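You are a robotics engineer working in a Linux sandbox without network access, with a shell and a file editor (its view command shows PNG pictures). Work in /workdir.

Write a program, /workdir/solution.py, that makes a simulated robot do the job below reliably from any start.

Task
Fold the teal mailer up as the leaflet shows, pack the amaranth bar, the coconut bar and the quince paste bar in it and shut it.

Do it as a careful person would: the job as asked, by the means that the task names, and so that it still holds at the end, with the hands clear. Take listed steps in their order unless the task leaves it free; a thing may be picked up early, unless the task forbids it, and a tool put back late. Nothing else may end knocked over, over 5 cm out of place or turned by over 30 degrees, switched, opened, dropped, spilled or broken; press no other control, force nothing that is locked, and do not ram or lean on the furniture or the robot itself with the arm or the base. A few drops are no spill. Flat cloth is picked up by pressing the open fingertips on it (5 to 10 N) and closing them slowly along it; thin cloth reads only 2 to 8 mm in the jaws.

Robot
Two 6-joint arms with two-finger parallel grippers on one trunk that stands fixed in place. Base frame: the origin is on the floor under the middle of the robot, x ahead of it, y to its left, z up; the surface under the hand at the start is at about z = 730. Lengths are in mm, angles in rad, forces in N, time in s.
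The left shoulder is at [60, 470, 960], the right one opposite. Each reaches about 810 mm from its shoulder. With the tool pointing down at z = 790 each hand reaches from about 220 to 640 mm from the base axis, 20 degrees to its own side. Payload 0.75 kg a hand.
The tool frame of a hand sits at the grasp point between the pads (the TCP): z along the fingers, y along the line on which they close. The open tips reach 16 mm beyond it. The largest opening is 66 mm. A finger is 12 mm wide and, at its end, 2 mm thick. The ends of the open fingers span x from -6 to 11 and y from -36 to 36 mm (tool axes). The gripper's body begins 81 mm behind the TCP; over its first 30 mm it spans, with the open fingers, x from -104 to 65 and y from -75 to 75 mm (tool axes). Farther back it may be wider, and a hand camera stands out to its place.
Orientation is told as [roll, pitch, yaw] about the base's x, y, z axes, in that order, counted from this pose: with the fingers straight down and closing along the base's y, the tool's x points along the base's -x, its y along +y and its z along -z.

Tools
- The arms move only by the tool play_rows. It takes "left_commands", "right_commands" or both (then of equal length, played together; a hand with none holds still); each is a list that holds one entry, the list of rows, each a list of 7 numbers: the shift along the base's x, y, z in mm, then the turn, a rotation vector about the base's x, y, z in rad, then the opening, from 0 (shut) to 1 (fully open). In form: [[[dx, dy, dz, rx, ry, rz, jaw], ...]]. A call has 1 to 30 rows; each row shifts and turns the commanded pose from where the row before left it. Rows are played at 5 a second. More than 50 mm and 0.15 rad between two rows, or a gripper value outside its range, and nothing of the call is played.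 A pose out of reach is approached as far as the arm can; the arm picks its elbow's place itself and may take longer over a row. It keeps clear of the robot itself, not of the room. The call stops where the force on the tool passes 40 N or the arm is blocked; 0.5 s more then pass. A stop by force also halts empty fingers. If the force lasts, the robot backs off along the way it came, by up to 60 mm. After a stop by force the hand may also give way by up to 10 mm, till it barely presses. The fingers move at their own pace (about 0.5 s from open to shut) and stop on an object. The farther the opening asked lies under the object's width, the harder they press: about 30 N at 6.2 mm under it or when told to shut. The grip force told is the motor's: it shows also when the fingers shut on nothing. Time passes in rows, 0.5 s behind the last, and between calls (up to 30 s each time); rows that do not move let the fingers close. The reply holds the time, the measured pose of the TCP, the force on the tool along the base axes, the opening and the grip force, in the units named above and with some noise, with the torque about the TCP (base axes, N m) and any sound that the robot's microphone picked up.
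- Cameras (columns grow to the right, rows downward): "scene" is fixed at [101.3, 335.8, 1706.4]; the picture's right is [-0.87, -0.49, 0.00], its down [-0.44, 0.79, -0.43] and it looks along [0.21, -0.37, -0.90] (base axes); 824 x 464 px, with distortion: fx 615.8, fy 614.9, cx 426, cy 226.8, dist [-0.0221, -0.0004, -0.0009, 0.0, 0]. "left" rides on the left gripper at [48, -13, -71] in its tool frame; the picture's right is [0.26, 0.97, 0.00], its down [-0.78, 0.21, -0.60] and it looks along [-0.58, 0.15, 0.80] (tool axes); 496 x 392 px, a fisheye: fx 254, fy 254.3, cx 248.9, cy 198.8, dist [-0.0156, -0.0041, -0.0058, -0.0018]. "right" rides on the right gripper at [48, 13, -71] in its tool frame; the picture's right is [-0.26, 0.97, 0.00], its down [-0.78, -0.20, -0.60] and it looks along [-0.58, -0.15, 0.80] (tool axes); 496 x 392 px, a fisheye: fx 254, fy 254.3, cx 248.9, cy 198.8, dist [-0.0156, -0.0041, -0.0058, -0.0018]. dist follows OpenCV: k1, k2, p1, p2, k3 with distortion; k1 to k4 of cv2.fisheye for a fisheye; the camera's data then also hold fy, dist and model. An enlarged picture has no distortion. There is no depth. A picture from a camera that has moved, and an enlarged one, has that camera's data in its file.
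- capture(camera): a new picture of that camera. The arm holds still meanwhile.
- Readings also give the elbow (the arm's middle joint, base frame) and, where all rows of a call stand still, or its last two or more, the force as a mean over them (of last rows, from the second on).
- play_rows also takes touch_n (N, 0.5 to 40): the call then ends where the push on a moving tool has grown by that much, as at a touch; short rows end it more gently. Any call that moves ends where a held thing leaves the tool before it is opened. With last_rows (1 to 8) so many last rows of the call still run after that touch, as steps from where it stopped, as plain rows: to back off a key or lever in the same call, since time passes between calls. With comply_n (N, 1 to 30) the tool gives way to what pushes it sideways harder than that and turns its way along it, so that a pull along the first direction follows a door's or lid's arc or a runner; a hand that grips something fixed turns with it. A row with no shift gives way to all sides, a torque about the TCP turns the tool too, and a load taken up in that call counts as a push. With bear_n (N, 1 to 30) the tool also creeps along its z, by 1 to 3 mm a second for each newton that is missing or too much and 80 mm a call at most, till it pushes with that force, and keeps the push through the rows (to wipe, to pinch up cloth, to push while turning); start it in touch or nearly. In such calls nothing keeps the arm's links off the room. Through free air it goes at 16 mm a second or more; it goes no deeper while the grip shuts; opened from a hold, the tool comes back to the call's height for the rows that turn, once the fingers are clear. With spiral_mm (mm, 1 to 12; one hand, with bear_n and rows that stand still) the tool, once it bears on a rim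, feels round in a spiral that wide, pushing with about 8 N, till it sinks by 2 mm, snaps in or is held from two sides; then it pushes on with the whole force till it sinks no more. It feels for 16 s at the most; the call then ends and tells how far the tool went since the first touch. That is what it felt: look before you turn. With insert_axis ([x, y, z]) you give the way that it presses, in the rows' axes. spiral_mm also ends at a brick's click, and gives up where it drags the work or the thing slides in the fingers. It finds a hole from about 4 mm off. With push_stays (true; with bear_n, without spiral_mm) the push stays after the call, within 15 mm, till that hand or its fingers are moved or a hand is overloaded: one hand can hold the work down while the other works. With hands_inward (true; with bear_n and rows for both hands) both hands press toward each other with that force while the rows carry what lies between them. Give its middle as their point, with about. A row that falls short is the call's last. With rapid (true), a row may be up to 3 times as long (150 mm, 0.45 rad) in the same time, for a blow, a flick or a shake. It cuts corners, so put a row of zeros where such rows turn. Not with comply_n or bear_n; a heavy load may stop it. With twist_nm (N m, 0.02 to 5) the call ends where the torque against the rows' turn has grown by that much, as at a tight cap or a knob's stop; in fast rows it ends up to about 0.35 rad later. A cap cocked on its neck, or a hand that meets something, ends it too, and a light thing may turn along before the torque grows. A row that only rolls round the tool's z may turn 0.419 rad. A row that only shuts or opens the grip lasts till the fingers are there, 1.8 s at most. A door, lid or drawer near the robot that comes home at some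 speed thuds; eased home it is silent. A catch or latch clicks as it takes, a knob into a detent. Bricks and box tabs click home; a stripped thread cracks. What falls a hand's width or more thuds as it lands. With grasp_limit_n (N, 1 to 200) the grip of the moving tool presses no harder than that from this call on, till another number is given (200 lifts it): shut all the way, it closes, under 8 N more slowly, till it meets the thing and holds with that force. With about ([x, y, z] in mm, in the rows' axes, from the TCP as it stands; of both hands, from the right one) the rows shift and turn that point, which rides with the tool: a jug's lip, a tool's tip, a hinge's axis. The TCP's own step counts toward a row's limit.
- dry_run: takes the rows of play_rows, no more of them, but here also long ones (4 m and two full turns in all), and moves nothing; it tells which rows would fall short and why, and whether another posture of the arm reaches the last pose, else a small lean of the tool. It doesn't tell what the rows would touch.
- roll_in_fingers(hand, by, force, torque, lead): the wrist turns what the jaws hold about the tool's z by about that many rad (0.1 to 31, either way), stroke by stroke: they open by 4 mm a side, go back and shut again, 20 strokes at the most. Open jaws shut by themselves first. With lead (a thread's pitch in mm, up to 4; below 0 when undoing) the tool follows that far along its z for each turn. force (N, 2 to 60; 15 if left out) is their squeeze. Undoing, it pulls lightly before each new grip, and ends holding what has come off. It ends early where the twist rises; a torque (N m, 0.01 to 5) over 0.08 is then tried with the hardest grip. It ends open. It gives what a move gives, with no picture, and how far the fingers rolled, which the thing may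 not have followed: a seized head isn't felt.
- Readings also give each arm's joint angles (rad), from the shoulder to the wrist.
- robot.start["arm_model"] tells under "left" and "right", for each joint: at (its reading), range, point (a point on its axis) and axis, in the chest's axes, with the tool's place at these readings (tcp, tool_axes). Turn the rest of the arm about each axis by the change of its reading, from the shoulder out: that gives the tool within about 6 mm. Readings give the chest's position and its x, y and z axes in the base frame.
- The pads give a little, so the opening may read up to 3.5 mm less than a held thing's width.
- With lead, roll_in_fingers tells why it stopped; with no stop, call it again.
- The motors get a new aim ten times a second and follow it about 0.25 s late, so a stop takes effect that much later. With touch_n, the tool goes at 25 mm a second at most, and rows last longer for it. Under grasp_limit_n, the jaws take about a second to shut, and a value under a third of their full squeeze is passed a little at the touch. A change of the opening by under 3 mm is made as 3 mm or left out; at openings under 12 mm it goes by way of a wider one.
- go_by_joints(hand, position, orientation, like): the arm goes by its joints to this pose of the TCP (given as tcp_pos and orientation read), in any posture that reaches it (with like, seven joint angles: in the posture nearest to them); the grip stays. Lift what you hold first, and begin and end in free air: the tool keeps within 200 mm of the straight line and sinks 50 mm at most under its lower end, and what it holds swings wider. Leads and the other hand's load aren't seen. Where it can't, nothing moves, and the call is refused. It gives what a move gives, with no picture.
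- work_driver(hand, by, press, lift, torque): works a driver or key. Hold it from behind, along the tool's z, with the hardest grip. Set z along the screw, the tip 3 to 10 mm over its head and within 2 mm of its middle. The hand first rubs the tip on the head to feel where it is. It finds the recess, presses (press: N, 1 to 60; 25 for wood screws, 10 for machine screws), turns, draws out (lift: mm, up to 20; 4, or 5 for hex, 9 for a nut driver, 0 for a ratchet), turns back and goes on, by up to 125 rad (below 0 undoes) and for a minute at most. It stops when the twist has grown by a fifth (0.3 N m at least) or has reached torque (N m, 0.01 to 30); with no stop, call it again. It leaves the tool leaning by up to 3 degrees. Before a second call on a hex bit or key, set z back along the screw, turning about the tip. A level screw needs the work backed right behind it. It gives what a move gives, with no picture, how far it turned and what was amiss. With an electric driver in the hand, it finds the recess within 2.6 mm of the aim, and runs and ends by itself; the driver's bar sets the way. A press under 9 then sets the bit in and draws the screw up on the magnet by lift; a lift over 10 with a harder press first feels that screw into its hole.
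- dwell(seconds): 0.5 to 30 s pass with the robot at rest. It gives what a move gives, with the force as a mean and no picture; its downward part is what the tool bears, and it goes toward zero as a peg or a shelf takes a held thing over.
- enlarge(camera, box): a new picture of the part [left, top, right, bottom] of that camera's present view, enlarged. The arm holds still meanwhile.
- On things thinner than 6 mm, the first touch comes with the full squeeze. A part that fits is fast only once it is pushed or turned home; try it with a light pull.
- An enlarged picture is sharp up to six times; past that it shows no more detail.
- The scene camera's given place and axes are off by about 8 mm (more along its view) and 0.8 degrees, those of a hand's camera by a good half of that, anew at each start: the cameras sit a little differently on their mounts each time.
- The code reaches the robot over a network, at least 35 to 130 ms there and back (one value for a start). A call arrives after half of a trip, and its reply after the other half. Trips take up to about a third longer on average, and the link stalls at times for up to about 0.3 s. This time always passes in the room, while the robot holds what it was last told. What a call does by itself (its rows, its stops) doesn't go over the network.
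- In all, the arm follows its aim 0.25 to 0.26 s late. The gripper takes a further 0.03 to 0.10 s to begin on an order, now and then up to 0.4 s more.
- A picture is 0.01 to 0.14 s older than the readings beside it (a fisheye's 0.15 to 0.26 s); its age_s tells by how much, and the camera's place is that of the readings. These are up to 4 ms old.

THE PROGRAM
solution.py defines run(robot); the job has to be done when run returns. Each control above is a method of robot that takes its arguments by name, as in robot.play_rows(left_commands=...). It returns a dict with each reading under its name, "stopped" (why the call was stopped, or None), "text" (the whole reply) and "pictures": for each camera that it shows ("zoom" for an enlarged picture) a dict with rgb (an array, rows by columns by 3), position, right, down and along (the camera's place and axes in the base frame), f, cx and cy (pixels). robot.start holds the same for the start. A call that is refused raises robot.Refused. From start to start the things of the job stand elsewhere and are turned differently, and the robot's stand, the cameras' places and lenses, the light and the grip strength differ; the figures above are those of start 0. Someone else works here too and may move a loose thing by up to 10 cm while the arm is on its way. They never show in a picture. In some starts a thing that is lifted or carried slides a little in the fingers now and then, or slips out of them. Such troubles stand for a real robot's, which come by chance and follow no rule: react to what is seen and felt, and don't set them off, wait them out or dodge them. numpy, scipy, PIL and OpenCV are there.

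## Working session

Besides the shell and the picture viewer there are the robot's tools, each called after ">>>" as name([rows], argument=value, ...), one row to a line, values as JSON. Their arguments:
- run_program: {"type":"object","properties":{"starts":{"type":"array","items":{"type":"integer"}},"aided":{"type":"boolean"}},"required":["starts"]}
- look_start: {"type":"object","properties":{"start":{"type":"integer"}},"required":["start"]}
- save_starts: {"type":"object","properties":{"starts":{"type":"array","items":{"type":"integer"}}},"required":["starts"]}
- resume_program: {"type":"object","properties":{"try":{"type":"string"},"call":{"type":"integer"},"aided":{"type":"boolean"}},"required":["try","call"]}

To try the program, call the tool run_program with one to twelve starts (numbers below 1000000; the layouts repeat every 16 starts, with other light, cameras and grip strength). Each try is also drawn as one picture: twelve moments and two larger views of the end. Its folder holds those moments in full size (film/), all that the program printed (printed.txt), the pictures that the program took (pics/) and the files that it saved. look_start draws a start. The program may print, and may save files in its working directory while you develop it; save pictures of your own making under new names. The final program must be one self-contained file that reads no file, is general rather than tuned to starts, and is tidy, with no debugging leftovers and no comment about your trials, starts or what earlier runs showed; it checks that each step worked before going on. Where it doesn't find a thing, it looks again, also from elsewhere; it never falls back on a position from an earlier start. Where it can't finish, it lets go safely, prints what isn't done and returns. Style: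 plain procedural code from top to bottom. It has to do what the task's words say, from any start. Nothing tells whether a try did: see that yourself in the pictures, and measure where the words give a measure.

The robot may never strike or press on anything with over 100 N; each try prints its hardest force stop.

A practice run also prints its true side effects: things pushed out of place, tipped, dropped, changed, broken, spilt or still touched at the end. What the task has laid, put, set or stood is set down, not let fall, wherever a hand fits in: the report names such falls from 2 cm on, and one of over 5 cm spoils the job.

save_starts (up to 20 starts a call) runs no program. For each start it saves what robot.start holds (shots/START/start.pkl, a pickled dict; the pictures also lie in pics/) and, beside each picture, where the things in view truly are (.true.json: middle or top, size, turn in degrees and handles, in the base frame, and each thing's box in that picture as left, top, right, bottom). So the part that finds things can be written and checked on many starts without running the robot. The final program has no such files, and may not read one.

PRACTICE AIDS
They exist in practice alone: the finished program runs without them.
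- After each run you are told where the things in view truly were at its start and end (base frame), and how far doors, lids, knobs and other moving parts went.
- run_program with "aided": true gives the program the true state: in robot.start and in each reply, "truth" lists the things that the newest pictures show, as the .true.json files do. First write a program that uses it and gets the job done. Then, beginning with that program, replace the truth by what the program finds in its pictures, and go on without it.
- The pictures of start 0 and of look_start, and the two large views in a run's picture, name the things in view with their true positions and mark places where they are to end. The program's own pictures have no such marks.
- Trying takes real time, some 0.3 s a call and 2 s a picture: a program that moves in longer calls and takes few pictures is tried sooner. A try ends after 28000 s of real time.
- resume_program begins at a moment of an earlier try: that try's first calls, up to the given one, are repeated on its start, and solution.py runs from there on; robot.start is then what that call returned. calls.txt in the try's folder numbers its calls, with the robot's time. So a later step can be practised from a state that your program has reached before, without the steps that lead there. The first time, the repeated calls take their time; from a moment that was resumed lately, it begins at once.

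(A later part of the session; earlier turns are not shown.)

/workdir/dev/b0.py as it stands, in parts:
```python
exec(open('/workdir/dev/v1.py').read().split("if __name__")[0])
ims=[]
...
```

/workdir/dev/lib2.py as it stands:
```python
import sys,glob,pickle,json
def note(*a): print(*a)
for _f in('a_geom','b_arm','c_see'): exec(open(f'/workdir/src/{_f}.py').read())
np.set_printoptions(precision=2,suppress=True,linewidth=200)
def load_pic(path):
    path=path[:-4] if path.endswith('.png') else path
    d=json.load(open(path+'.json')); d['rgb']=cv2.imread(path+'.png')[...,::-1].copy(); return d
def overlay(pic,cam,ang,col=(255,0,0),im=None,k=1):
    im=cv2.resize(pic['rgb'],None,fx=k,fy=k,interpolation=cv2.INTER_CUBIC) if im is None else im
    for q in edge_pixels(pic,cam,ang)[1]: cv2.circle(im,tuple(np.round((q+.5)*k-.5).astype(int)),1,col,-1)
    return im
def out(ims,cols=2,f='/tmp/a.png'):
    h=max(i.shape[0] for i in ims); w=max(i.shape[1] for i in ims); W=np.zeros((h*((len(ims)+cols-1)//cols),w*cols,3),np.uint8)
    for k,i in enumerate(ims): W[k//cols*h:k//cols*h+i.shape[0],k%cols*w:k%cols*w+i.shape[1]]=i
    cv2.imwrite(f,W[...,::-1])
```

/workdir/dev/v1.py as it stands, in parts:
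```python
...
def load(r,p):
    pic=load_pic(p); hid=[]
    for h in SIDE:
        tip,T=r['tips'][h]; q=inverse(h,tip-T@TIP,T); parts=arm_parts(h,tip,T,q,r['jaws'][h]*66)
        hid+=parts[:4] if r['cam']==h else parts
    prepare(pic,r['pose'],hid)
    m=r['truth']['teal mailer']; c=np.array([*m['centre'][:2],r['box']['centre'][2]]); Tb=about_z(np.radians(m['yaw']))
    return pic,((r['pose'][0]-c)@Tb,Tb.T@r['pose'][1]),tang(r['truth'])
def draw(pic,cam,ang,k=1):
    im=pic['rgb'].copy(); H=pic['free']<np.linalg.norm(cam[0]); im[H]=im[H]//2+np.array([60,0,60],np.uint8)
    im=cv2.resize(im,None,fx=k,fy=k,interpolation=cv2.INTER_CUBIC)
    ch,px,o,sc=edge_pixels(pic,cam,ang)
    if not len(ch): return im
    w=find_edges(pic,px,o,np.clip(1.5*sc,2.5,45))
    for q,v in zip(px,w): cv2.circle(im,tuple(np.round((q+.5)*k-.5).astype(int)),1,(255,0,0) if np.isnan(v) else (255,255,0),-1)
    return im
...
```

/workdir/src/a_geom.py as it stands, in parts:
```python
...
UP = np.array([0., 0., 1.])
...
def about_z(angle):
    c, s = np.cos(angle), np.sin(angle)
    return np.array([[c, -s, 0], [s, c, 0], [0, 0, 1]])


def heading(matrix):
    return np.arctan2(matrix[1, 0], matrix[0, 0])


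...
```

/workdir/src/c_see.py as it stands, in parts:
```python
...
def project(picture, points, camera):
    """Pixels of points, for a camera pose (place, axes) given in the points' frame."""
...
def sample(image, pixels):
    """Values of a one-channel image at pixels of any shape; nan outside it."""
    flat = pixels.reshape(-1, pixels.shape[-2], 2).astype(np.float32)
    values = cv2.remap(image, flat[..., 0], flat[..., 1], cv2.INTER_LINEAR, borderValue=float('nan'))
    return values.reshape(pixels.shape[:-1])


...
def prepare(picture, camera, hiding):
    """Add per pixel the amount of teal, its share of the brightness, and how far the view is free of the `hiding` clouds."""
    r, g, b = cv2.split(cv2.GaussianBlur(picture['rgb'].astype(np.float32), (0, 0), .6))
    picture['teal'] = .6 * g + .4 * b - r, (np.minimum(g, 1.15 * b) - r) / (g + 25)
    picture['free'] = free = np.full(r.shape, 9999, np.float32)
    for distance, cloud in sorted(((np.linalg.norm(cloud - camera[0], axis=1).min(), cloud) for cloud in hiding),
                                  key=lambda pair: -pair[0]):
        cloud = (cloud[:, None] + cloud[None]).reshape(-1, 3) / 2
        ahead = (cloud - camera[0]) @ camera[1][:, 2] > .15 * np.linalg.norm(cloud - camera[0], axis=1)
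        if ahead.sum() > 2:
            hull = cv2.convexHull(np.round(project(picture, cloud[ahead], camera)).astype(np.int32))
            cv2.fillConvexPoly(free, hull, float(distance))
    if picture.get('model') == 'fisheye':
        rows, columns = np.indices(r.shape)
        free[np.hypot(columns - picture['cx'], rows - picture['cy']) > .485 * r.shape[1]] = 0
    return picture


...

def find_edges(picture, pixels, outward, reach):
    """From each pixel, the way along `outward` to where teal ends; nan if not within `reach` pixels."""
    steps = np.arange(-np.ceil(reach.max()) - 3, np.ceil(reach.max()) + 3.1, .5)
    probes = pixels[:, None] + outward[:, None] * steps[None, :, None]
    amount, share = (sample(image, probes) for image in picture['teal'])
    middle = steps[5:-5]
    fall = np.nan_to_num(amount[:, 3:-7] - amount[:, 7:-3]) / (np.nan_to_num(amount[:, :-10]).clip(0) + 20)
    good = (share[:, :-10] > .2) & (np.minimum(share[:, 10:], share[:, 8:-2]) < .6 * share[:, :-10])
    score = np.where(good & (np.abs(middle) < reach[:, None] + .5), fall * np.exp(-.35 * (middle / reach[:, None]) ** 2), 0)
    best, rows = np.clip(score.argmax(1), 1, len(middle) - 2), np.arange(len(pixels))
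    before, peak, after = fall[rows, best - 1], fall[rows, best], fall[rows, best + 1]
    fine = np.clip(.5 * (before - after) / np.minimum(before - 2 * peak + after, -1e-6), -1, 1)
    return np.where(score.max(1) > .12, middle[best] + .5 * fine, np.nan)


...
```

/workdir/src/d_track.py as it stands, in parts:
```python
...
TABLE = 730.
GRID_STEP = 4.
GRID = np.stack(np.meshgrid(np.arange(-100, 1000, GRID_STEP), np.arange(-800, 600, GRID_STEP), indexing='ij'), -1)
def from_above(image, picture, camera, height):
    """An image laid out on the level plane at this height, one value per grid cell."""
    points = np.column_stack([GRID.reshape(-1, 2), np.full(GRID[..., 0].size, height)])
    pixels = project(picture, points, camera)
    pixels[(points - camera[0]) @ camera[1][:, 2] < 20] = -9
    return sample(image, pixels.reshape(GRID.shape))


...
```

View /tmp/a.png

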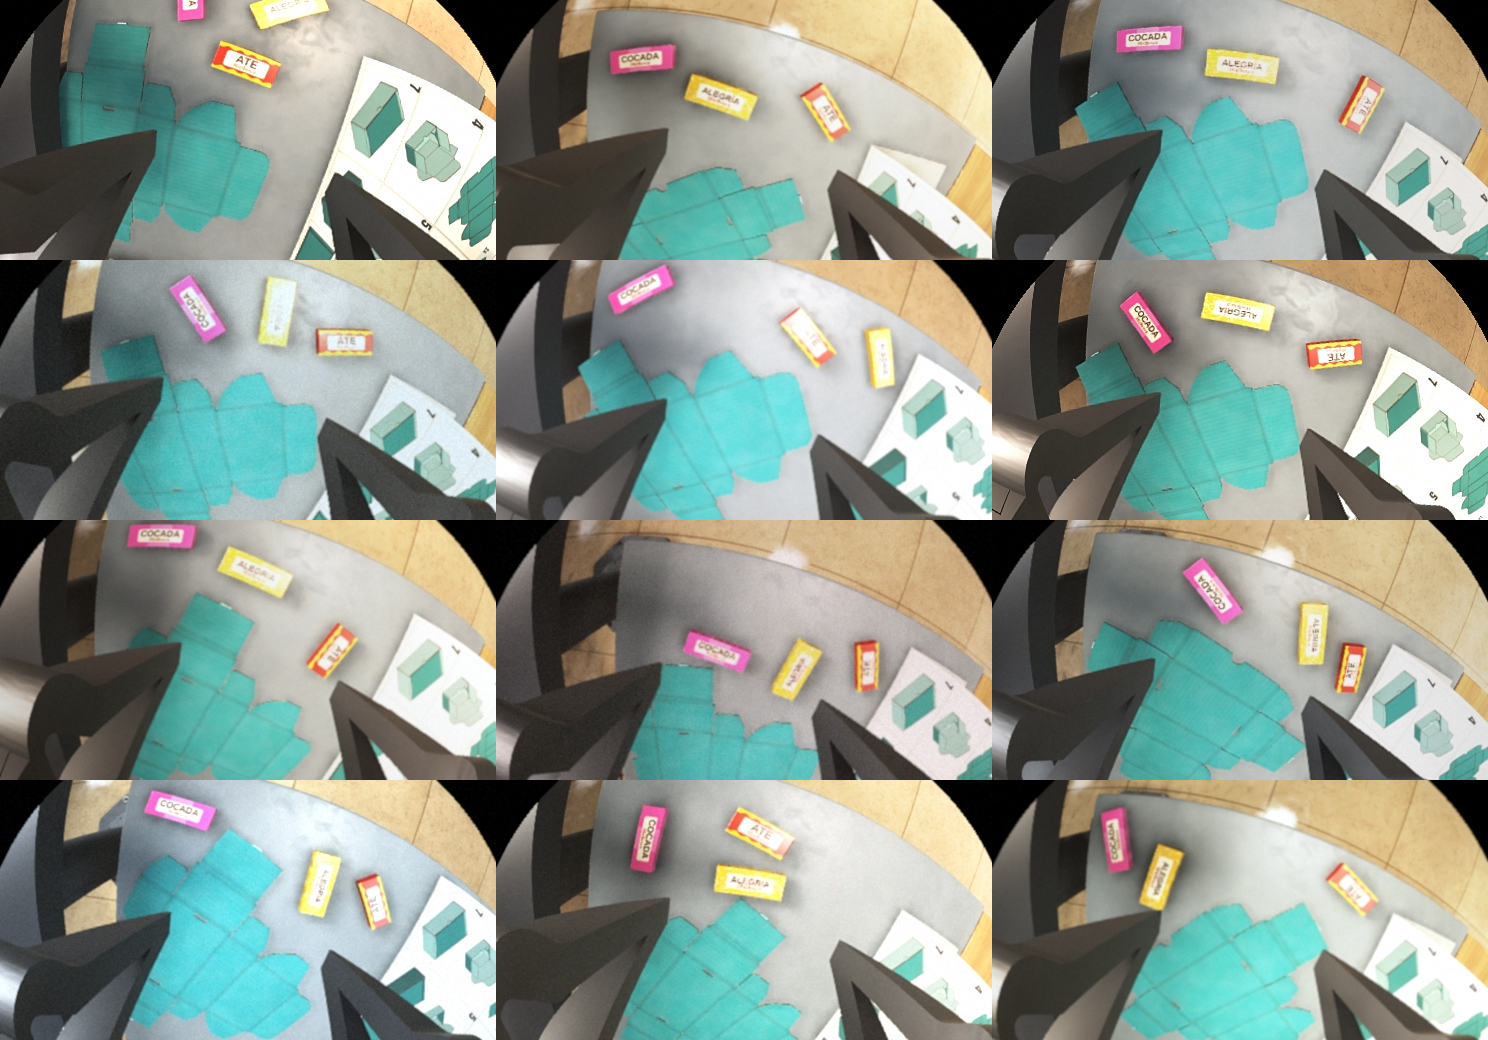

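```bash
cd /workdir; python3 - <<'E'
s=open('src/c_see.py').read()
s=s.replace('''def find_edges(picture, pixels, outward, reach):
    """From each pixel, the way along `outward` to where teal ends; nan if not within `reach` pixels."""''','''def find_edges(colour, pixels, outward, reach):
    """From each pixel, the way along `outward` to where a colour ends; nan if not within `reach` pixels."""''')
s=s.replace("for image in picture['teal'])\n    middle","for image in colour)\n    middle").replace("find_edges(picture, pixels","find_edges(picture['teal'], pixels")
a=s.index("    r, g, b = cv2.split(cv2.GaussianBlur(picture['rgb'].astype(np.float32), (0, 0), .6))\n    picture['teal']"); b=s.index("    picture['free'] = free")
s=s[:a]+'''    image = cv2.GaussianBlur(picture['rgb'].astype(np.float32), (0, 0), .6)
    grey = (image.min(2) > .8 * image.max(2)) & (image.min(2) > 70) & (image.max(2) < 235)
    cast = np.median(image[grey], 0) if grey.sum() > 2000 else np.ones(3, np.float32)
    r, g, b = picture['channels'] = cv2.split(image * cast.mean() / cast)
    picture['teal'] = .6 * g + .4 * b - r, (np.minimum(g, 1.15 * b) - r) / (g + 25)
    picture['warm'] = r - np.minimum(g, b), 1.5 * (r - np.minimum(g, b)) / (r + 25)
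'''+s[b:]
s=s.replace('''"""Add per pixel the amount of teal, its share of the brightness, and how far the view is free of the `hiding` clouds."""''','''"""Add per pixel the amounts of teal and of warm colour, their shares of the brightness,
    and how far the view is free of the `hiding` clouds."""''')
open('src/c_see.py','w').write(s)
s=open('dev/v1.py').read().replace("find_edges(pic,","find_edges(pic['teal'],"); open('dev/v1.py','w').write(s)
E
cat > src/i_bars.py <<'E'


# ---------------------------------------------------------------- finding the bars

BAR_HEIGHT = 16.
BARS = {'amaranth bar': SimpleNamespace(size=np.array([90., 36]), hue=.9),
        'coconut bar': SimpleNamespace(size=np.array([90., 32]), hue=-.45),
        'quince paste bar': SimpleNamespace(size=np.array([80., 36]), hue=.35)}


def footprint(size, yaw):
    """A rectangle's share of each cell, on a small grid round its middle."""
    cells = (np.stack(np.indices((41, 41)), -1) - 20) * GRID_STEP @ about_z(yaw)[:2, :2]
    return np.clip((np.divide(size, 2) - np.abs(cells)) / GRID_STEP + .5, 0, 1).prod(2).astype(np.float32)


def summed(image, pattern):
    return cv2.filter2D(image.astype(np.float32), -1, pattern, borderType=cv2.BORDER_CONSTANT)


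def fit_bar(picture, camera, size, pose, foot):
    """Refine a bar's x, y and yaw by its outline; gives them and the share of the outline that fits."""
    steps = np.linspace(-.42, .42, 12)
    rim = np.array([(u, v, 0, 0, np.sign(v), 0) for v in (-.5, .5) for u in steps]
                   + [(u, v, 0, np.sign(u), 0, 0) for u in (-.5, .5) for v in steps[1:-1:2] + .04]) * [*size, 1, 1, 1, 1]

    def outline(x):
        points, out = rim[:, :3] @ about_z(x[2]).T + [x[0], x[1], foot], rim[:, 3:] @ about_z(x[2]).T
        points[:, 2] += BAR_HEIGHT * (((camera[0] - points) * out).sum(1) < 0)
        pixels = project(picture, points, camera)
        tangent = project(picture, points + np.cross(UP, out), camera) - pixels
        return pixels, np.column_stack([-tangent[:, 1], tangent[:, 0]]) / np.linalg.norm(tangent, axis=1)[:, None]

    def misses(x):
        return ((outline(x)[0] - targets) * outward).sum(1)[found] / scale

    distance = np.linalg.norm([pose[0], pose[1], foot] - camera[0])
    scale, start = picture['f'] / distance, np.array(pose)
    for reach in (9, 5, 2.5):
        pixels, outward = outline(pose)
        ways = find_edges(picture['warm'], pixels, outward, np.full(len(rim), max(reach * scale, 2.5)))
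        targets = pixels + outward * np.nan_to_num(ways)[:, None]
        found = ~np.isnan(ways) & (sample(picture['free'], (targets + 2 * outward)[None])[0] > distance)
        pose = least_squares(lambda x: np.r_[misses(x), (x - start) / [10, 10, .2]], pose, loss='cauchy', x_scale=[1, 1, .02]).x
    return pose, (np.abs(misses(pose)) < 1.3 + 1 / scale).sum() / len(rim)


def bars_in(picture, camera):
    """The bars that lie on the table in a picture: for each its x, y, yaw and how well it fits."""
    def laid_out(image):
        return from_above(np.where(picture['free'] < 9999, np.nan, image), picture, camera, TABLE + .7 * BAR_HEIGHT)

    warm, (_, green, blue) = np.nan_to_num(laid_out(picture['warm'][1])).clip(0, .4), picture['channels']
    amount, yellow = np.nan_to_num(laid_out(picture['warm'][0])), np.nan_to_num(laid_out(green - blue))
    yaws, scores, found = np.radians(np.arange(0, 180, 10)), [], {}
    for yaw in yaws:
        rim = footprint((86, 35), yaw) - footprint((62, 19), yaw)
        ring = footprint((112, 57), yaw) - footprint((96, 43), yaw)
        scores.append(summed(warm, rim / rim.sum() - ring / ring.sum()))
    best = np.max(scores, 0)
    for cell in np.argwhere((best > .12) & (best == cv2.dilate(best, np.ones((9, 9), np.uint8)))):
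        yaw = yaws[np.argmax(scores, 0)[tuple(cell)]]
        ends = footprint((80, 22), yaw) - footprint((56, 22), yaw)
        hue = summed(yellow, ends)[tuple(cell)] / max(summed(amount, ends)[tuple(cell)], 1)
        name = min(BARS, key=lambda name: abs(BARS[name].hue - hue))
        pose, share = fit_bar(picture, camera, BARS[name].size, np.array([*GRID[tuple(cell)], yaw]), TABLE)
        DBG.append((name, hue, best[tuple(cell)], pose, share))
        if share > max(.62, found.get(name, (0, 0))[1]):
            found[name] = pose, share
    return found


def bare_table(picture, camera):
    """Per cell: 1 where the picture shows the bare table or the flat mailer, 0 where something else, nan where nothing."""
    channels = np.array(picture['channels'])
    bright = np.log(channels.mean(0) + 30)
    even = cv2.morphologyEx(bright, cv2.MORPH_GRADIENT, np.ones((3, 3))) < .13
    grey = np.ptp(channels, axis=0) < .14 * (channels.max(0) + 25)
    return from_above(np.where(picture['free'] < 9999, np.nan, even & grey).astype(np.float32), picture, camera, TABLE)
E
cat > dev/b1.py <<'E'
exec(open('/workdir/dev/v1.py').read().split("if __name__")[0])
exec(open('/workdir/src/d_track.py').read()); exec(open('/workdir/src/i_bars.py').read()); DBG=[]
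def recs(n,run='056'):
    d=f'/workdir/runs/{run}_start{n}'; R=pickle.load(open(d+'/rec.pkl','rb')); P=sorted(glob.glob(d+'/pics/*.png'))[-len(R):]
    return [(r,p) for r,p in zip(R,P) if r['n']>18]
if __name__=='__main__':
  ims=[]
  for n in (0,1,2,3,5,7,8,9,10,11,13,14):
    M=[]; line=''
    for k,(r,p) in enumerate(recs(n)):
        pic,_,_=load(r,p); DBG.clear(); TABLE=r['box']['centre'][2]-1.5; F=bars_in(pic,r['pose']); m=r['truth']['teal mailer']
        dA=heading(r['box']['turn'])-np.radians(m['yaw']); line+=' |'
        for name,hue,sc,pose,share in DBG:
            t=r['truth'][name]; c=about_z(dA)[:2,:2]@(np.array(t['centre'][:2])-m['centre'][:2])+r['box']['centre'][:2]
            e=np.linalg.norm(pose[:2]-c); ea=(np.degrees(pose[2]-dA)-t['yaw']+90)%180-90
            if e<15: line+=f' {name[0]}{hue:.1f}/{share*10:.0f}:{e:.0f},{ea:.0f}'
            elif share>.4: line+=f' FALSE {name[0]}{hue:.1f}/{sc:.2f}/{share:.2f}'
        if k<3: M.append(bare_table(pic,r['pose']))
    print(n,line)
    M=np.nanmean(M,0); im=np.where(np.isnan(M),.3,M)[::-1,::-1][45:215,50:250]; ims.append(cv2.resize(np.dstack([im*255]*3).astype(np.uint8),None,fx=2,fy=2,interpolation=0))
  out(ims,4)
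E
python3 dev/b1.py 2>&1 | grep -v Warn
```

```text
  M=np.nanmean(M,0); im=np.where(np.isnan(M),.3,M)[::-1,::-1][45:215,50:250]; ims.append(cv2.resize(np.dstack([im*255]*3).astype(np.uint8),None,fx=2,fy=2,interpolation=0))
0  | FALSE c-0.1/0.26/0.59 FALSE c-0.2/0.23/0.59 FALSE c-0.1/0.21/0.41 FALSE a1.2/0.17/0.50 FALSE q0.6/0.19/0.50 FALSE q0.4/0.17/0.53 FALSE q0.6/0.21/0.50 FALSE q0.3/0.16/0.50 FALSE a0.8/0.14/0.65 FALSE a0.7/0.14/0.41 c-0.6/4:3,0 FALSE a0.8/0.15/0.44 FALSE a0.8/0.18/0.53 FALSE a0.8/0.14/0.44 FALSE a0.8/0.13/0.44 q0.2/10:3,1 a1.0/6:3,1 FALSE q0.3/0.17/0.50 FALSE q0.4/0.17/0.50 FALSE q0.5/0.13/0.50 FALSE q0.5/0.12/0.41 FALSE q0.5/0.16/0.44 FALSE q0.4/0.13/0.44 | FALSE q0.3/0.18/0.56 FALSE a0.9/0.15/0.59 FALSE a0.8/0.17/0.41 FALSE q0.5/0.15/0.50 FALSE a0.8/0.16/0.50 FALSE a0.9/0.14/0.79 FALSE a0.9/0.16/0.50 c-0.6/10:6,0 FALSE a0.9/0.12/0.44 FALSE a0.9/0.16/0.47 FALSE a0.9/0.13/0.41 FALSE a0.9/0.12/0.44 q0.2/10:6,1 a0.9/8:5,0 FALSE q0.5/0.15/0.50 FALSE q0.5/0.16/0.50 FALSE q0.6/0.12/0.50 FALSE a0.8/0.15/0.41 FALSE q0.6/0.13/0.44 FALSE q0.6/0.18/0.50 FALSE q0.5/0.18/0.44 FALSE q0.6/0.19/0.50 FALSE q0.5/0.16/0.50 FALSE q0.5/0.13/0.44 FALSE q0.5/0.22/0.44 | q0.2/10:3,0 FALSE q0.6/0.12/0.79 FALSE q0.4/0.18/0.44 | FALSE a0.9/0.16/0.47 FALSE a0.9/0.18/0.53 FALSE a0.7/0.14/0.85 c-0.8/10:4,0 FALSE a0.7/0.12/0.56 q0.1/9:4,0 a0.9/8:5,0 FALSE q0.4/0.12/0.65 | a0.7/10:3,1 | q0.1/10:2,1 a0.8/7:2,1 FALSE q0.5/0.18/0.41
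1  | FALSE q0.5/0.21/0.41 FALSE c-0.2/0.24/0.56 FALSE a0.8/0.16/0.53 FALSE a0.6/0.18/0.50 FALSE q0.6/0.14/0.50 FALSE a1.0/0.13/0.59 c-0.4/10:1,1 a0.8/10:1,1 FALSE a0.9/0.14/0.44 FALSE a0.9/0.15/0.50 FALSE a0.7/0.16/0.41 q0.2/10:2,0 FALSE q0.5/0.14/0.50 FALSE q0.5/0.16/0.50 FALSE q0.6/0.17/0.47 FALSE a0.7/0.17/0.50 FALSE q0.5/0.13/0.47 FALSE a0.6/0.19/0.50 FALSE a0.6/0.19/0.50 FALSE a0.7/0.21/0.50 | FALSE q0.5/0.16/0.41 FALSE c-0.1/0.29/0.53 FALSE c-0.1/0.23/0.50 FALSE a0.8/0.14/0.59 FALSE a0.8/0.14/0.59 FALSE a0.6/0.18/0.41 FALSE q0.6/0.12/0.41 c-0.5/6:2,1 a0.9/10:1,0 FALSE a0.9/0.12/0.47 FALSE q0.5/0.15/0.41 q0.2/10:0,0 FALSE q0.5/0.13/0.50 FALSE q0.5/0.14/0.50 FALSE q0.6/0.17/0.50 FALSE a0.7/0.12/0.41 FALSE q0.6/0.14/0.47 FALSE q0.6/0.17/0.47 FALSE q0.6/0.14/0.50 | a0.8/10:1,-0 q0.2/10:1,0 FALSE q0.5/0.21/0.50 FALSE q0.5/0.23/0.50 | FALSE q0.6/0.15/0.44 c-0.4/10:1,1 a0.7/6:2,-0 q0.1/9:2,-1 q0.2/9:2,-1 FALSE a0.7/0.13/0.50 FALSE a0.6/0.15/0.50 FALSE a0.7/0.20/0.50 FALSE q0.5/0.14/0.50 FALSE q0.4/0.17/0.50 FALSE q0.5/0.19/0.50 FALSE q0.4/0.25/0.44 | a0.7/10:0,0 q0.2/10:1,0 FALSE a0.6/0.14/0.50 FALSE q0.6/0.17/0.50 FALSE q0.6/0.19/0.50 | q0.1/10:1,0 FALSE q0.5/0.17/0.50 FALSE q0.5/0.21/0.50
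2  | FALSE q0.6/0.18/0.41 FALSE c-0.1/0.29/0.50 FALSE a0.8/0.18/0.50 FALSE q0.4/0.17/0.50 FALSE a1.1/0.16/0.59 FALSE a0.9/0.15/0.44 FALSE q0.4/0.15/0.50 FALSE a0.9/0.15/0.82 c-0.6/10:1,1 FALSE a0.7/0.15/0.53 FALSE a0.8/0.14/0.44 a0.8/10:2,0 FALSE a0.9/0.13/0.47 FALSE a0.8/0.17/0.53 FALSE a0.8/0.16/0.50 FALSE a0.8/0.12/0.44 FALSE q0.4/0.16/0.50 FALSE q0.5/0.17/0.50 q0.1/10:3,0 FALSE q0.5/0.13/0.50 FALSE q0.4/0.13/0.47 FALSE q0.4/0.18/0.50 FALSE q0.5/0.14/0.44 FALSE q0.6/0.19/0.47 FALSE q0.5/0.25/0.50 | FALSE q0.5/0.19/0.41 FALSE c-0.1/0.24/0.53 FALSE c-0.1/0.24/0.53 FALSE a0.9/0.17/0.50 FALSE q0.5/0.19/0.50 FALSE q0.4/0.14/0.50 FALSE a0.8/0.18/0.53 FALSE a1.0/0.14/0.59 FALSE a0.9/0.14/0.59 FALSE a1.0/0.14/0.59 FALSE a0.8/0.14/0.53 c-0.6/10:1,1 FALSE a0.8/0.14/0.59 a0.9/10:2,-0 FALSE a0.9/0.15/0.47 FALSE a0.8/0.17/0.44 FALSE q0.6/0.18/0.47 FALSE q0.5/0.15/0.50 FALSE q0.6/0.16/0.50 q0.2/8:2,0 FALSE q0.6/0.12/0.50 FALSE q0.5/0.12/0.44 FALSE q0.5/0.17/0.47 FALSE a0.7/0.17/0.50 FALSE q0.6/0.14/0.47 FALSE a0.7/0.19/0.47 FALSE a0.7/0.20/0.50 | a0.9/10:2,-0 q0.1/10:2,-0 FALSE q0.5/0.16/0.44 FALSE q0.5/0.17/0.41 | FALSE q0.6/0.21/0.44 c-0.6/10:1,0 a0.7/9:1,-1 q0.2/10:2,0 q0.3/10:2,0 FALSE a0.7/0.16/0.50 FALSE a0.7/0.19/0.50 FALSE q0.6/0.21/0.50 | a0.8/10:3,-0 q0.3/10:4,0 q0.2/10:4,-0 FALSE a0.7/0.16/0.50 FALSE a0.7/0.18/0.50
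3  | FALSE c-0.1/0.26/0.47 FALSE c-0.1/0.14/0.50 FALSE c-0.1/0.18/0.56 FALSE a0.8/0.17/0.50 FALSE q0.4/0.18/0.41 FALSE q0.4/0.15/0.50 FALSE a0.9/0.15/0.56 FALSE a0.8/0.16/0.41 FALSE a0.8/0.13/0.50 FALSE a0.9/0.14/0.82 FALSE q0.4/0.13/0.50 FALSE a0.7/0.12/0.65 c-0.8/10:3,-0 FALSE a0.8/0.13/0.50 FALSE a0.9/0.15/0.53 FALSE a0.8/0.16/0.44 a0.9/7:2,1 FALSE a0.9/0.12/0.41 FALSE a0.9/0.12/0.41 FALSE q0.4/0.15/0.50 q0.2/10:2,-0 FALSE q0.5/0.16/0.50 FALSE q0.5/0.12/0.50 FALSE q0.5/0.12/0.47 FALSE q0.4/0.17/0.47 FALSE q0.6/0.22/0.50 FALSE q0.6/0.20/0.44 FALSE q0.6/0.23/0.47 | FALSE c-0.1/0.16/0.50 FALSE c-0.1/0.20/0.59 FALSE c-0.1/0.13/0.59 FALSE c-0.1/0.16/0.44 FALSE c-0.1/0.17/0.47 FALSE q0.6/0.19/0.44 FALSE c-0.1/0.18/0.59 FALSE a0.9/0.17/0.50 FALSE q0.4/0.14/0.47 FALSE a0.9/0.14/0.65 FALSE a0.8/0.17/0.53 FALSE q0.5/0.18/0.50 FALSE a0.9/0.13/0.62 FALSE a1.0/0.14/0.65 FALSE q0.5/0.21/0.50 FALSE a0.8/0.13/0.56 c-0.8/10:3,-0 FALSE a0.9/0.18/0.47 FALSE q0.6/0.13/0.47 FALSE a0.9/0.15/0.53 FALSE a0.9/0.12/0.47 a1.0/10:3,-0 FALSE a0.7/0.16/0.47 FALSE q0.5/0.14/0.50 q0.2/10:1,-0 FALSE q0.6/0.16/0.50 FALSE q0.6/0.12/0.50 FALSE q0.6/0.13/0.47 FALSE q0.5/0.16/0.50 FALSE a0.6/0.16/0.50 FALSE a0.6/0.14/0.50 | c-0.8/6:4,-2 a0.8/9:4,-1 FALSE q0.5/0.15/0.41 FALSE a0.7/0.12/0.56 q0.2/10:4,-0 FALSE q0.6/0.13/0.44 FALSE q0.6/0.17/0.50 FALSE q0.6/0.14/0.50 | c-0.7/10:1,-1 a0.9/5:3,-0 FALSE a0.7/0.12/0.50 FALSE a0.7/0.22/0.50 FALSE a0.7/0.16/0.47 | FALSE q0.6/0.21/0.47 FALSE q0.6/0.21/0.50 c-0.7/8:2,-1 FALSE a0.8/0.15/0.53 FALSE q0.6/0.15/0.50 FALSE a0.8/0.14/0.56 FALSE q0.6/0.15/0.50 FALSE a0.8/0.15/0.59 a0.9/10:1,-0 FALSE q0.6/0.15/0.50 q0.2/8:1,0 FALSE q0.5/0.13/0.50 FALSE q0.6/0.18/0.50 FALSE q0.6/0.13/0.50 FALSE q0.6/0.22/0.50 | a0.9/5:4,-1 FALSE q0.5/0.15/0.47 q0.1/10:2,-1 FALSE a0.7/0.15/0.50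 FALSE a0.7/0.19/0.50 FALSE a0.7/0.20/0.50
5  | FALSE c-0.1/0.19/0.56 FALSE q0.4/0.19/0.41 FALSE q0.4/0.16/0.50 FALSE a0.9/0.16/0.59 FALSE a1.0/0.14/0.59 c-0.6/10:3,1 FALSE a0.9/0.14/0.68 FALSE q0.4/0.21/0.50 FALSE q0.4/0.12/0.50 FALSE a0.8/0.13/0.59 FALSE a0.9/0.12/0.50 FALSE a0.8/0.15/0.47 FALSE a0.9/0.16/0.50 FALSE a0.8/0.17/0.44 FALSE a0.9/0.13/0.44 FALSE a0.9/0.13/0.47 q0.2/9:5,1 FALSE q0.4/0.16/0.50 FALSE q0.5/0.17/0.50 FALSE q0.5/0.13/0.50 a1.0/10:7,0 FALSE q0.5/0.12/0.41 FALSE q0.5/0.13/0.47 FALSE q0.4/0.17/0.44 FALSE q0.5/0.18/0.41 FALSE q0.5/0.22/0.47 | FALSE q0.5/0.20/0.47 FALSE q0.0/0.29/0.56 FALSE a0.9/0.17/0.50 FALSE q0.5/0.19/0.50 FALSE q0.4/0.14/0.44 FALSE a0.8/0.17/0.53 c-0.5/10:4,1 FALSE a0.9/0.13/0.68 FALSE q0.5/0.21/0.50 FALSE a1.0/0.14/0.50 FALSE q0.6/0.17/0.41 FALSE a0.8/0.14/0.53 FALSE a0.8/0.17/0.47 FALSE a0.9/0.14/0.47 q0.2/10:6,0 FALSE q0.6/0.18/0.44 FALSE q0.5/0.14/0.50 FALSE q0.6/0.16/0.50 FALSE q0.6/0.12/0.50 a0.9/10:6,-0 FALSE q0.6/0.12/0.44 FALSE q0.5/0.12/0.44 FALSE q0.5/0.16/0.47 FALSE a0.7/0.20/0.41 FALSE q0.6/0.14/0.41 FALSE a0.7/0.17/0.41 FALSE a0.6/0.19/0.50 FALSE q0.6/0.22/0.59 FALSE a0.7/0.20/0.50 | q0.2/10:4,-0 a0.9/9:5,-1 FALSE q0.6/0.13/0.44 FALSE q0.6/0.14/0.44 | FALSE q0.4/0.18/0.50 c-0.6/10:4,0 | q0.2/6:7,-2 FALSE q0.3/0.16/0.53 a0.9/10:7,-0 FALSE q0.6/0.18/0.50 FALSE q0.5/0.24/0.56 FALSE q0.5/0.24/0.65 | q0.2/10:4,-0 a0.8/7:7,-1
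7  | FALSE q0.5/0.21/0.44 FALSE c-0.1/0.21/0.50 FALSE c-0.1/0.20/0.44 FALSE c-0.1/0.19/0.50 FALSE c-0.1/0.23/0.44 FALSE a0.8/0.16/0.53 FALSE q0.3/0.16/0.50 FALSE a1.0/0.15/0.59 FALSE a0.7/0.14/0.53 c-0.4/10:3,-0 FALSE a0.9/0.12/0.76 FALSE q0.3/0.14/0.50 FALSE a0.9/0.12/0.76 a1.0/10:3,0 FALSE a0.9/0.13/0.41 FALSE a0.8/0.15/0.53 FALSE a0.8/0.15/0.53 FALSE q0.4/0.16/0.50 q0.2/10:3,-1 FALSE q0.4/0.17/0.50 FALSE q0.5/0.13/0.50 FALSE q0.4/0.16/0.47 | FALSE q0.5/0.19/0.47 FALSE q0.0/0.27/0.50 FALSE q-0.0/0.21/0.47 FALSE q-0.0/0.19/0.50 FALSE a0.8/0.15/0.50 FALSE a0.8/0.16/0.53 FALSE q0.4/0.13/0.50 FALSE a0.9/0.14/0.62 FALSE q0.4/0.18/0.50 FALSE a1.0/0.12/0.62 c-0.4/7:4,-1 FALSE q0.5/0.20/0.50 FALSE q0.5/0.18/0.41 a1.0/10:4,0 FALSE a0.8/0.14/0.47 FALSE a0.9/0.14/0.50 FALSE q0.5/0.18/0.47 FALSE q0.5/0.15/0.50 q0.2/10:4,-1 FALSE q0.5/0.16/0.50 FALSE q0.5/0.13/0.50 FALSE q0.5/0.12/0.44 FALSE q0.5/0.16/0.47 FALSE q0.6/0.13/0.44 FALSE a0.6/0.18/0.50 FALSE q0.6/0.25/0.41 FALSE a0.6/0.21/0.50 | a1.1/8:3,-0 q0.2/10:4,-1 FALSE q0.6/0.13/0.47 FALSE q0.6/0.14/0.41 FALSE a0.6/0.12/0.47 FALSE a0.6/0.16/0.41 | c-0.5/10:2,-0 a0.7/4:4,0 | a0.9/10:2,-0 q0.1/10:3,-1 FALSE q0.3/0.12/0.47 FALSE q0.6/0.16/0.50 FALSE q0.6/0.20/0.47 | a0.9/4:1,-0 FALSE q0.5/0.21/0.41 FALSE q0.5/0.17/0.47 q0.2/10:2,-1 FALSE q0.5/0.22/0.41 FALSE q0.5/0.22/0.41
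8  | FALSE q0.4/0.19/0.41 FALSE q0.4/0.15/0.50 c-0.6/10:2,-0 FALSE a0.7/0.15/0.41 FALSE q0.3/0.13/0.41 a1.0/9:2,-1 FALSE a0.8/0.15/0.53 FALSE a0.8/0.16/0.50 FALSE a0.8/0.12/0.44 FALSE q0.4/0.15/0.50 q0.2/10:3,-1 FALSE q0.4/0.16/0.50 FALSE q0.4/0.12/0.50 FALSE q0.5/0.13/0.47 FALSE q0.6/0.19/0.44 | FALSE q0.5/0.20/0.44 FALSE q0.5/0.20/0.41 FALSE q0.4/0.14/0.41 FALSE a1.0/0.16/0.56 FALSE a1.1/0.13/0.50 FALSE a0.9/0.19/0.44 FALSE a1.0/0.14/0.53 c-0.6/10:2,-0 FALSE a0.8/0.14/0.62 FALSE a0.8/0.18/0.53 FALSE a0.8/0.14/0.65 a1.2/9:3,-1 FALSE a1.0/0.15/0.50 FALSE a1.0/0.17/0.44 FALSE a1.1/0.13/0.47 FALSE a1.1/0.16/0.68 FALSE q0.5/0.15/0.50 q0.4/9:4,-1 FALSE q0.6/0.17/0.50 FALSE a0.9/0.19/0.68 FALSE a0.6/0.13/0.41 FALSE q0.6/0.13/0.41 FALSE q0.6/0.13/0.44 FALSE a0.9/0.19/0.65 FALSE a0.9/0.19/0.71 FALSE a1.0/0.18/0.71 FALSE a0.9/0.21/0.82 FALSE a1.0/0.14/0.44 FALSE a1.1/0.20/0.50 FALSE q0.6/0.15/0.44 FALSE a0.7/0.19/0.47 FALSE a1.1/0.22/0.50 FALSE a1.1/0.18/0.44 | q0.2/10:2,-1 FALSE q0.6/0.17/0.44 FALSE q0.6/0.15/0.44 FALSE q0.6/0.16/0.41 | c-0.5/10:1,-0 a0.9/9:2,-1 FALSE a0.7/0.12/0.50 FALSE a0.7/0.14/0.47 | a0.9/9:1,-1 FALSE a0.7/0.15/0.50 FALSE a0.7/0.20/0.50
9  | FALSE q0.5/0.21/0.44 FALSE c-0.1/0.23/0.50 FALSE c-0.1/0.19/0.56 FALSE a0.8/0.16/0.50 FALSE q0.4/0.19/0.50 FALSE q0.4/0.14/0.53 FALSE a0.8/0.16/0.62 FALSE a0.9/0.15/0.59 FALSE a0.9/0.13/0.74 c-0.7/10:8,1 FALSE a0.8/0.16/0.41 FALSE a0.8/0.14/0.50 FALSE a0.8/0.12/0.47 FALSE a0.8/0.12/0.41 a0.9/10:9,0 FALSE a0.6/0.16/0.44 FALSE q0.4/0.14/0.50 q0.2/10:10,1 FALSE q0.4/0.16/0.50 FALSE q0.4/0.13/0.50 FALSE q0.4/0.18/0.47 FALSE q0.6/0.18/0.41 FALSE q0.6/0.17/0.50 | FALSE q-0.0/0.20/0.56 FALSE c-0.1/0.17/0.44 FALSE c-0.1/0.18/0.74 FALSE c-0.1/0.12/0.50 FALSE a0.9/0.16/0.50 FALSE q0.5/0.19/0.44 FALSE q0.5/0.13/0.44 FALSE a1.0/0.13/0.50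 FALSE a0.8/0.16/0.47 FALSE a0.9/0.13/0.59 FALSE a1.0/0.12/0.44 FALSE a0.7/0.13/0.47 FALSE q0.5/0.15/0.44 c-0.9/10:10,0 FALSE a0.8/0.12/0.50 FALSE a0.8/0.15/0.47 a1.0/10:10,0 FALSE q0.5/0.13/0.50 q0.1/4:11,-1 FALSE q0.5/0.14/0.50 FALSE q0.5/0.17/0.44 FALSE q0.6/0.15/0.53 FALSE a0.7/0.29/0.50 FALSE a0.6/0.22/0.41 | c-0.8/10:6,0 a1.0/10:7,0 q0.2/10:8,0 FALSE q0.6/0.19/0.47 FALSE q0.6/0.23/0.50 | c-0.7/9:2,0 a0.9/10:4,0 q0.3/10:7,1 q0.2/10:7,1 FALSE q0.0/0.16/0.41 FALSE q0.5/0.19/0.41 | FALSE a0.7/0.15/0.59 FALSE q0.6/0.16/0.65 FALSE a0.9/0.14/0.50 FALSE a0.9/0.14/0.50 FALSE a0.8/0.14/0.50 FALSE a0.8/0.14/0.50 FALSE a0.7/0.15/0.53 a1.0/10:3,1 a0.6/10:3,0 q0.2/10:2,-1 FALSE q0.6/0.23/0.50 FALSE q0.6/0.25/0.47 FALSE q0.5/0.20/0.44 FALSE q0.5/0.22/0.47 FALSE q0.5/0.21/0.44
10  | FALSE q0.5/0.23/0.44 FALSE c-0.2/0.22/0.41 FALSE q0.4/0.19/0.50 FALSE q0.4/0.15/0.50 FALSE a0.8/0.17/0.50 FALSE a0.9/0.15/0.59 FALSE a0.8/0.17/0.50 FALSE a0.9/0.14/0.62 FALSE a1.0/0.14/0.79 c-0.7/10:6,0 FALSE q0.6/0.25/0.41 FALSE a0.8/0.12/0.50 FALSE a0.8/0.15/0.50 FALSE a0.8/0.16/0.50 FALSE a0.8/0.12/0.44 FALSE q0.6/0.15/0.44 FALSE q0.4/0.16/0.50 a0.9/10:8,-0 FALSE q0.4/0.17/0.50 FALSE q0.5/0.13/0.47 q0.2/10:8,-0 FALSE q0.4/0.19/0.47 FALSE q0.5/0.20/0.41 FALSE q0.6/0.20/0.50 FALSE a0.6/0.22/0.50 | FALSE c-0.2/0.27/0.50 FALSE c-0.2/0.23/0.44 FALSE c-0.2/0.23/0.44 FALSE q0.5/0.18/0.41 FALSE q0.5/0.19/0.41 FALSE q0.5/0.13/0.44 FALSE a0.9/0.17/0.50 FALSE a1.0/0.13/0.62 FALSE a0.8/0.16/0.50 FALSE a1.0/0.13/0.62 FALSE a0.9/0.14/0.59 c-0.8/10:8,-0 FALSE a0.9/0.14/0.50 FALSE a0.8/0.18/0.47 FALSE a0.9/0.13/0.47 FALSE a0.9/0.12/0.50 FALSE q0.5/0.15/0.41 FALSE q0.4/0.14/0.50 a1.0/9:9,-0 FALSE q0.5/0.16/0.50 FALSE q0.6/0.12/0.47 FALSE q0.5/0.19/0.47 FALSE q0.6/0.15/0.62 FALSE q0.6/0.15/0.47 FALSE q0.6/0.19/0.41 FALSE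 a0.7/0.19/0.59 FALSE q0.6/0.17/0.50 FALSE a0.7/0.20/0.50 | FALSE a0.7/0.21/0.41 c-0.7/10:5,0 a0.8/10:8,-0 FALSE a0.7/0.18/0.53 q0.2/10:8,-0 FALSE q0.5/0.14/0.41 FALSE q0.5/0.17/0.44 | c-0.7/10:4,0 a0.8/7:7,-1 FALSE q0.6/0.17/0.50 FALSE q0.3/0.21/0.41 q0.2/9:7,0 | c-0.6/4:4,1 a0.8/10:6,0 FALSE a0.7/0.16/0.47 FALSE q0.4/0.22/0.44 FALSE q0.5/0.20/0.44 q0.2/8:6,0 FALSE q0.5/0.12/0.50 FALSE q0.5/0.15/0.47 FALSE q0.6/0.24/0.50 FALSE q0.6/0.21/0.50
11  | FALSE q0.5/0.25/0.44 FALSE c-0.1/0.21/0.53 FALSE q0.5/0.26/0.47 FALSE c-0.1/0.15/0.50 FALSE c-0.2/0.23/0.44 FALSE c-0.1/0.20/0.53 FALSE a0.9/0.18/0.50 FALSE q0.3/0.16/0.53 FALSE a0.8/0.18/0.53 FALSE a0.9/0.16/0.59 c-0.7/10:1,0 FALSE a0.9/0.15/0.56 FALSE q0.4/0.14/0.53 FALSE a0.9/0.15/0.71 FALSE a0.8/0.14/0.56 FALSE a0.8/0.14/0.50 FALSE a0.8/0.15/0.47 FALSE a0.8/0.17/0.50 FALSE a0.8/0.13/0.50 a0.8/10:3,0 FALSE q0.4/0.16/0.50 q0.1/10:4,1 FALSE q0.4/0.17/0.50 FALSE q0.4/0.13/0.50 FALSE q0.4/0.14/0.47 FALSE q0.5/0.25/0.41 | FALSE q0.5/0.22/0.47 FALSE q0.0/0.24/0.50 FALSE c-0.2/0.17/0.50 FALSE c-0.1/0.15/0.50 FALSE c-0.2/0.17/0.50 FALSE q0.3/0.18/0.41 FALSE c-0.1/0.18/0.56 FALSE a0.9/0.17/0.50 FALSE q0.4/0.19/0.50 FALSE q0.4/0.14/0.50 FALSE a0.8/0.17/0.56 FALSE a0.9/0.15/0.53 c-0.6/10:3,0 FALSE a0.9/0.13/0.74 FALSE a0.8/0.15/0.50 FALSE a0.8/0.14/0.47 FALSE a0.8/0.18/0.44 FALSE a0.8/0.13/0.44 a0.8/10:3,0 FALSE q0.4/0.14/0.50 q0.2/6:5,1 FALSE q0.4/0.16/0.50 FALSE q0.4/0.13/0.50 FALSE q0.4/0.12/0.41 FALSE q0.4/0.12/0.44 FALSE q0.4/0.17/0.41 FALSE q0.5/0.19/0.47 FALSE q0.5/0.21/0.41 FALSE q0.5/0.23/0.47 | FALSE a0.7/0.16/0.50 a0.9/10:2,0 q0.2/10:3,0 FALSE q0.6/0.16/0.41 FALSE q0.6/0.21/0.50 FALSE q0.6/0.15/0.41 FALSE q0.6/0.15/0.41 FALSE q0.6/0.15/0.41 FALSE q0.6/0.15/0.41 FALSE q0.6/0.15/0.41 FALSE q0.6/0.15/0.50 FALSE q0.6/0.15/0.50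 FALSE q0.6/0.18/0.41 | c-0.8/9:1,0 a0.8/9:3,0 FALSE q0.6/0.16/0.47 q0.1/10:6,1 q0.2/10:6,1 | FALSE q0.4/0.22/0.50 FALSE a0.8/0.18/0.53 FALSE q0.4/0.15/0.50 FALSE q0.4/0.15/0.50 FALSE q0.4/0.15/0.50 FALSE q0.4/0.15/0.50 FALSE a0.7/0.20/0.50 FALSE q0.4/0.15/0.50 FALSE q0.4/0.15/0.50 FALSE q0.4/0.15/0.50 FALSE q0.4/0.15/0.50 FALSE q0.4/0.15/0.50 FALSE q0.4/0.15/0.50 FALSE q0.4/0.15/0.50 FALSE q0.4/0.15/0.44 FALSE a0.7/0.14/0.50 FALSE q0.4/0.15/0.44 FALSE q0.4/0.15/0.44 FALSE q0.4/0.15/0.41 FALSE q0.4/0.15/0.47 a0.8/10:2,1 FALSE q0.4/0.15/0.50 FALSE q0.4/0.15/0.50 FALSE q0.4/0.15/0.41 FALSE q0.4/0.15/0.41 FALSE q0.4/0.15/0.41 FALSE q0.4/0.13/0.50 q0.2/9:2,0 FALSE q0.4/0.15/0.41 FALSE q0.4/0.15/0.41 FALSE q0.4/0.19/0.44 FALSE q0.4/0.15/0.50 FALSE q0.6/0.14/0.47 FALSE q0.5/0.22/0.47 FALSE q0.5/0.15/0.50 FALSE q0.5/0.15/0.50 FALSE q0.5/0.15/0.44 FALSE q0.5/0.15/0.50 FALSE q0.5/0.15/0.50 FALSE q0.5/0.15/0.50 FALSE q0.5/0.15/0.50 FALSE q0.5/0.15/0.50 FALSE q0.5/0.15/0.50 FALSE q0.5/0.15/0.47 FALSE q0.5/0.15/0.50 FALSE q0.5/0.15/0.47 FALSE q0.6/0.16/0.41 | a0.8/7:2,1 q0.1/10:2,0 FALSE q0.5/0.14/0.41
13  | FALSE c-0.2/0.21/0.56 FALSE q0.5/0.20/0.41 FALSE a0.8/0.19/0.50 FALSE q0.4/0.16/0.50 FALSE a0.8/0.15/0.59 FALSE a0.8/0.15/0.56 FALSE a0.8/0.14/0.56 FALSE q0.4/0.12/0.50 FALSE a0.9/0.13/0.82 FALSE a0.8/0.14/0.53 c-0.4/10:2,-0 FALSE a0.8/0.13/0.41 q0.2/10:3,-0 a0.9/10:3,0 FALSE a0.8/0.16/0.56 FALSE a0.8/0.17/0.50 FALSE q0.4/0.16/0.50 FALSE q0.5/0.17/0.50 FALSE q0.5/0.18/0.41 FALSE q0.5/0.13/0.41 FALSE q0.5/0.13/0.47 FALSE q0.6/0.18/0.44 FALSE a0.7/0.23/0.50 FALSE a0.7/0.22/0.50 FALSE q0.6/0.15/0.50 | FALSE c-0.2/0.30/0.50 FALSE q0.5/0.19/0.41 FALSE q0.5/0.14/0.44 FALSE a0.8/0.17/0.50 FALSE a0.9/0.14/0.65 FALSE a0.8/0.16/0.41 FALSE a0.9/0.13/0.68 FALSE a0.9/0.12/0.62 c-0.4/4:5,-1 FALSE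 q0.6/0.17/0.41 FALSE a0.8/0.14/0.50 q0.2/10:5,-0 a0.9/10:4,0 FALSE a0.8/0.14/0.50 FALSE a0.8/0.17/0.44 FALSE a0.8/0.13/0.41 FALSE a0.8/0.13/0.47 FALSE a0.6/0.18/0.47 FALSE q0.4/0.15/0.50 FALSE q0.4/0.17/0.50 FALSE q0.5/0.12/0.41 FALSE q0.5/0.13/0.47 FALSE a0.7/0.16/0.50 FALSE q0.6/0.17/0.47 FALSE a0.7/0.15/0.50 FALSE q0.5/0.22/0.41 FALSE a0.7/0.16/0.50 | q0.1/9:3,0 a0.9/10:3,0 FALSE q0.6/0.15/0.41 FALSE q0.5/0.18/0.41 | FALSE c-0.1/0.22/0.53 FALSE c-0.2/0.13/0.53 FALSE q0.6/0.18/0.50 FALSE a0.8/0.12/0.50 FALSE q0.6/0.20/0.47 c-0.5/10:3,0 q0.2/10:4,0 a0.9/5:5,0 FALSE q0.5/0.14/0.50 | FALSE q0.4/0.20/0.44 FALSE q0.4/0.18/0.47 q0.1/10:1,0 a0.7/10:2,-0 FALSE q0.4/0.15/0.71 FALSE q0.4/0.13/0.71 FALSE q0.4/0.12/0.71 FALSE q0.6/0.14/0.50 FALSE q0.6/0.18/0.50 | q0.1/10:3,0 a0.9/7:2,0 FALSE a0.7/0.18/0.50 FALSE a0.7/0.13/0.41
14  | FALSE q0.5/0.23/0.47 FALSE c-0.1/0.22/0.50 c-0.4/10:0,0 FALSE q0.5/0.19/0.50 FALSE q0.4/0.13/0.47 FALSE a0.8/0.16/0.50 FALSE a0.9/0.14/0.59 FALSE a0.8/0.16/0.53 FALSE a0.9/0.13/0.71 FALSE a1.0/0.13/0.62 FALSE a0.8/0.13/0.68 a0.8/9:1,1 FALSE a0.8/0.13/0.47 FALSE a0.9/0.14/0.50 FALSE a0.8/0.16/0.44 FALSE q0.6/0.16/0.44 FALSE q0.4/0.14/0.50 FALSE q0.5/0.16/0.50 q0.2/10:4,0 FALSE q0.5/0.12/0.50 FALSE q0.5/0.19/0.47 FALSE q0.6/0.14/0.44 FALSE q0.6/0.20/0.44 FALSE a0.7/0.21/0.47 FALSE a0.7/0.21/0.50 | FALSE q0.5/0.19/0.41 FALSE c-0.1/0.25/0.59 FALSE c-0.1/0.23/0.41 c-0.6/7:0,-0 FALSE q0.5/0.19/0.47 FALSE q0.5/0.13/0.41 FALSE a0.9/0.12/0.56 FALSE a0.9/0.15/0.56 FALSE a0.8/0.16/0.71 FALSE a0.9/0.12/0.74 FALSE a1.1/0.12/0.41 a0.8/5:2,1 FALSE a0.8/0.13/0.50 FALSE a0.9/0.16/0.47 FALSE a0.9/0.13/0.41 FALSE a0.9/0.12/0.50 FALSE q0.5/0.14/0.50 FALSE q0.5/0.14/0.50 q0.2/7:4,0 FALSE q0.5/0.18/0.44 FALSE q0.6/0.15/0.50 FALSE q0.6/0.14/0.44 FALSE a0.6/0.20/0.47 FALSE a0.7/0.17/0.47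 | a0.8/7:2,0 q0.1/10:5,-0 FALSE q0.5/0.16/0.41 FALSE q0.6/0.16/0.47 FALSE q0.5/0.15/0.41 FALSE q0.5/0.18/0.44 | c-0.6/10:2,0 FALSE a0.8/0.17/0.50 FALSE a0.9/0.14/0.56 FALSE a0.7/0.14/0.68 a0.9/8:1,0 FALSE a0.8/0.14/0.47 FALSE q0.5/0.14/0.50 FALSE a0.7/0.13/0.47 FALSE a0.7/0.19/0.44 FALSE a0.7/0.20/0.41 | FALSE q0.1/0.13/0.44 FALSE q0.5/0.19/0.44 FALSE q0.5/0.17/0.65 FALSE q-0.0/0.14/0.62 FALSE q0.1/0.13/0.56 FALSE q0.5/0.19/0.47 FALSE c-0.2/0.17/0.41 c-0.5/8:2,-0 FALSE a0.8/0.14/0.47 FALSE a0.7/0.12/0.74 a0.8/10:2,1 FALSE a0.8/0.13/0.47 FALSE q0.5/0.15/0.41 FALSE q0.5/0.16/0.41 | q0.1/10:3,-0 FALSE q0.6/0.13/0.50 FALSE q0.6/0.20/0.50
```

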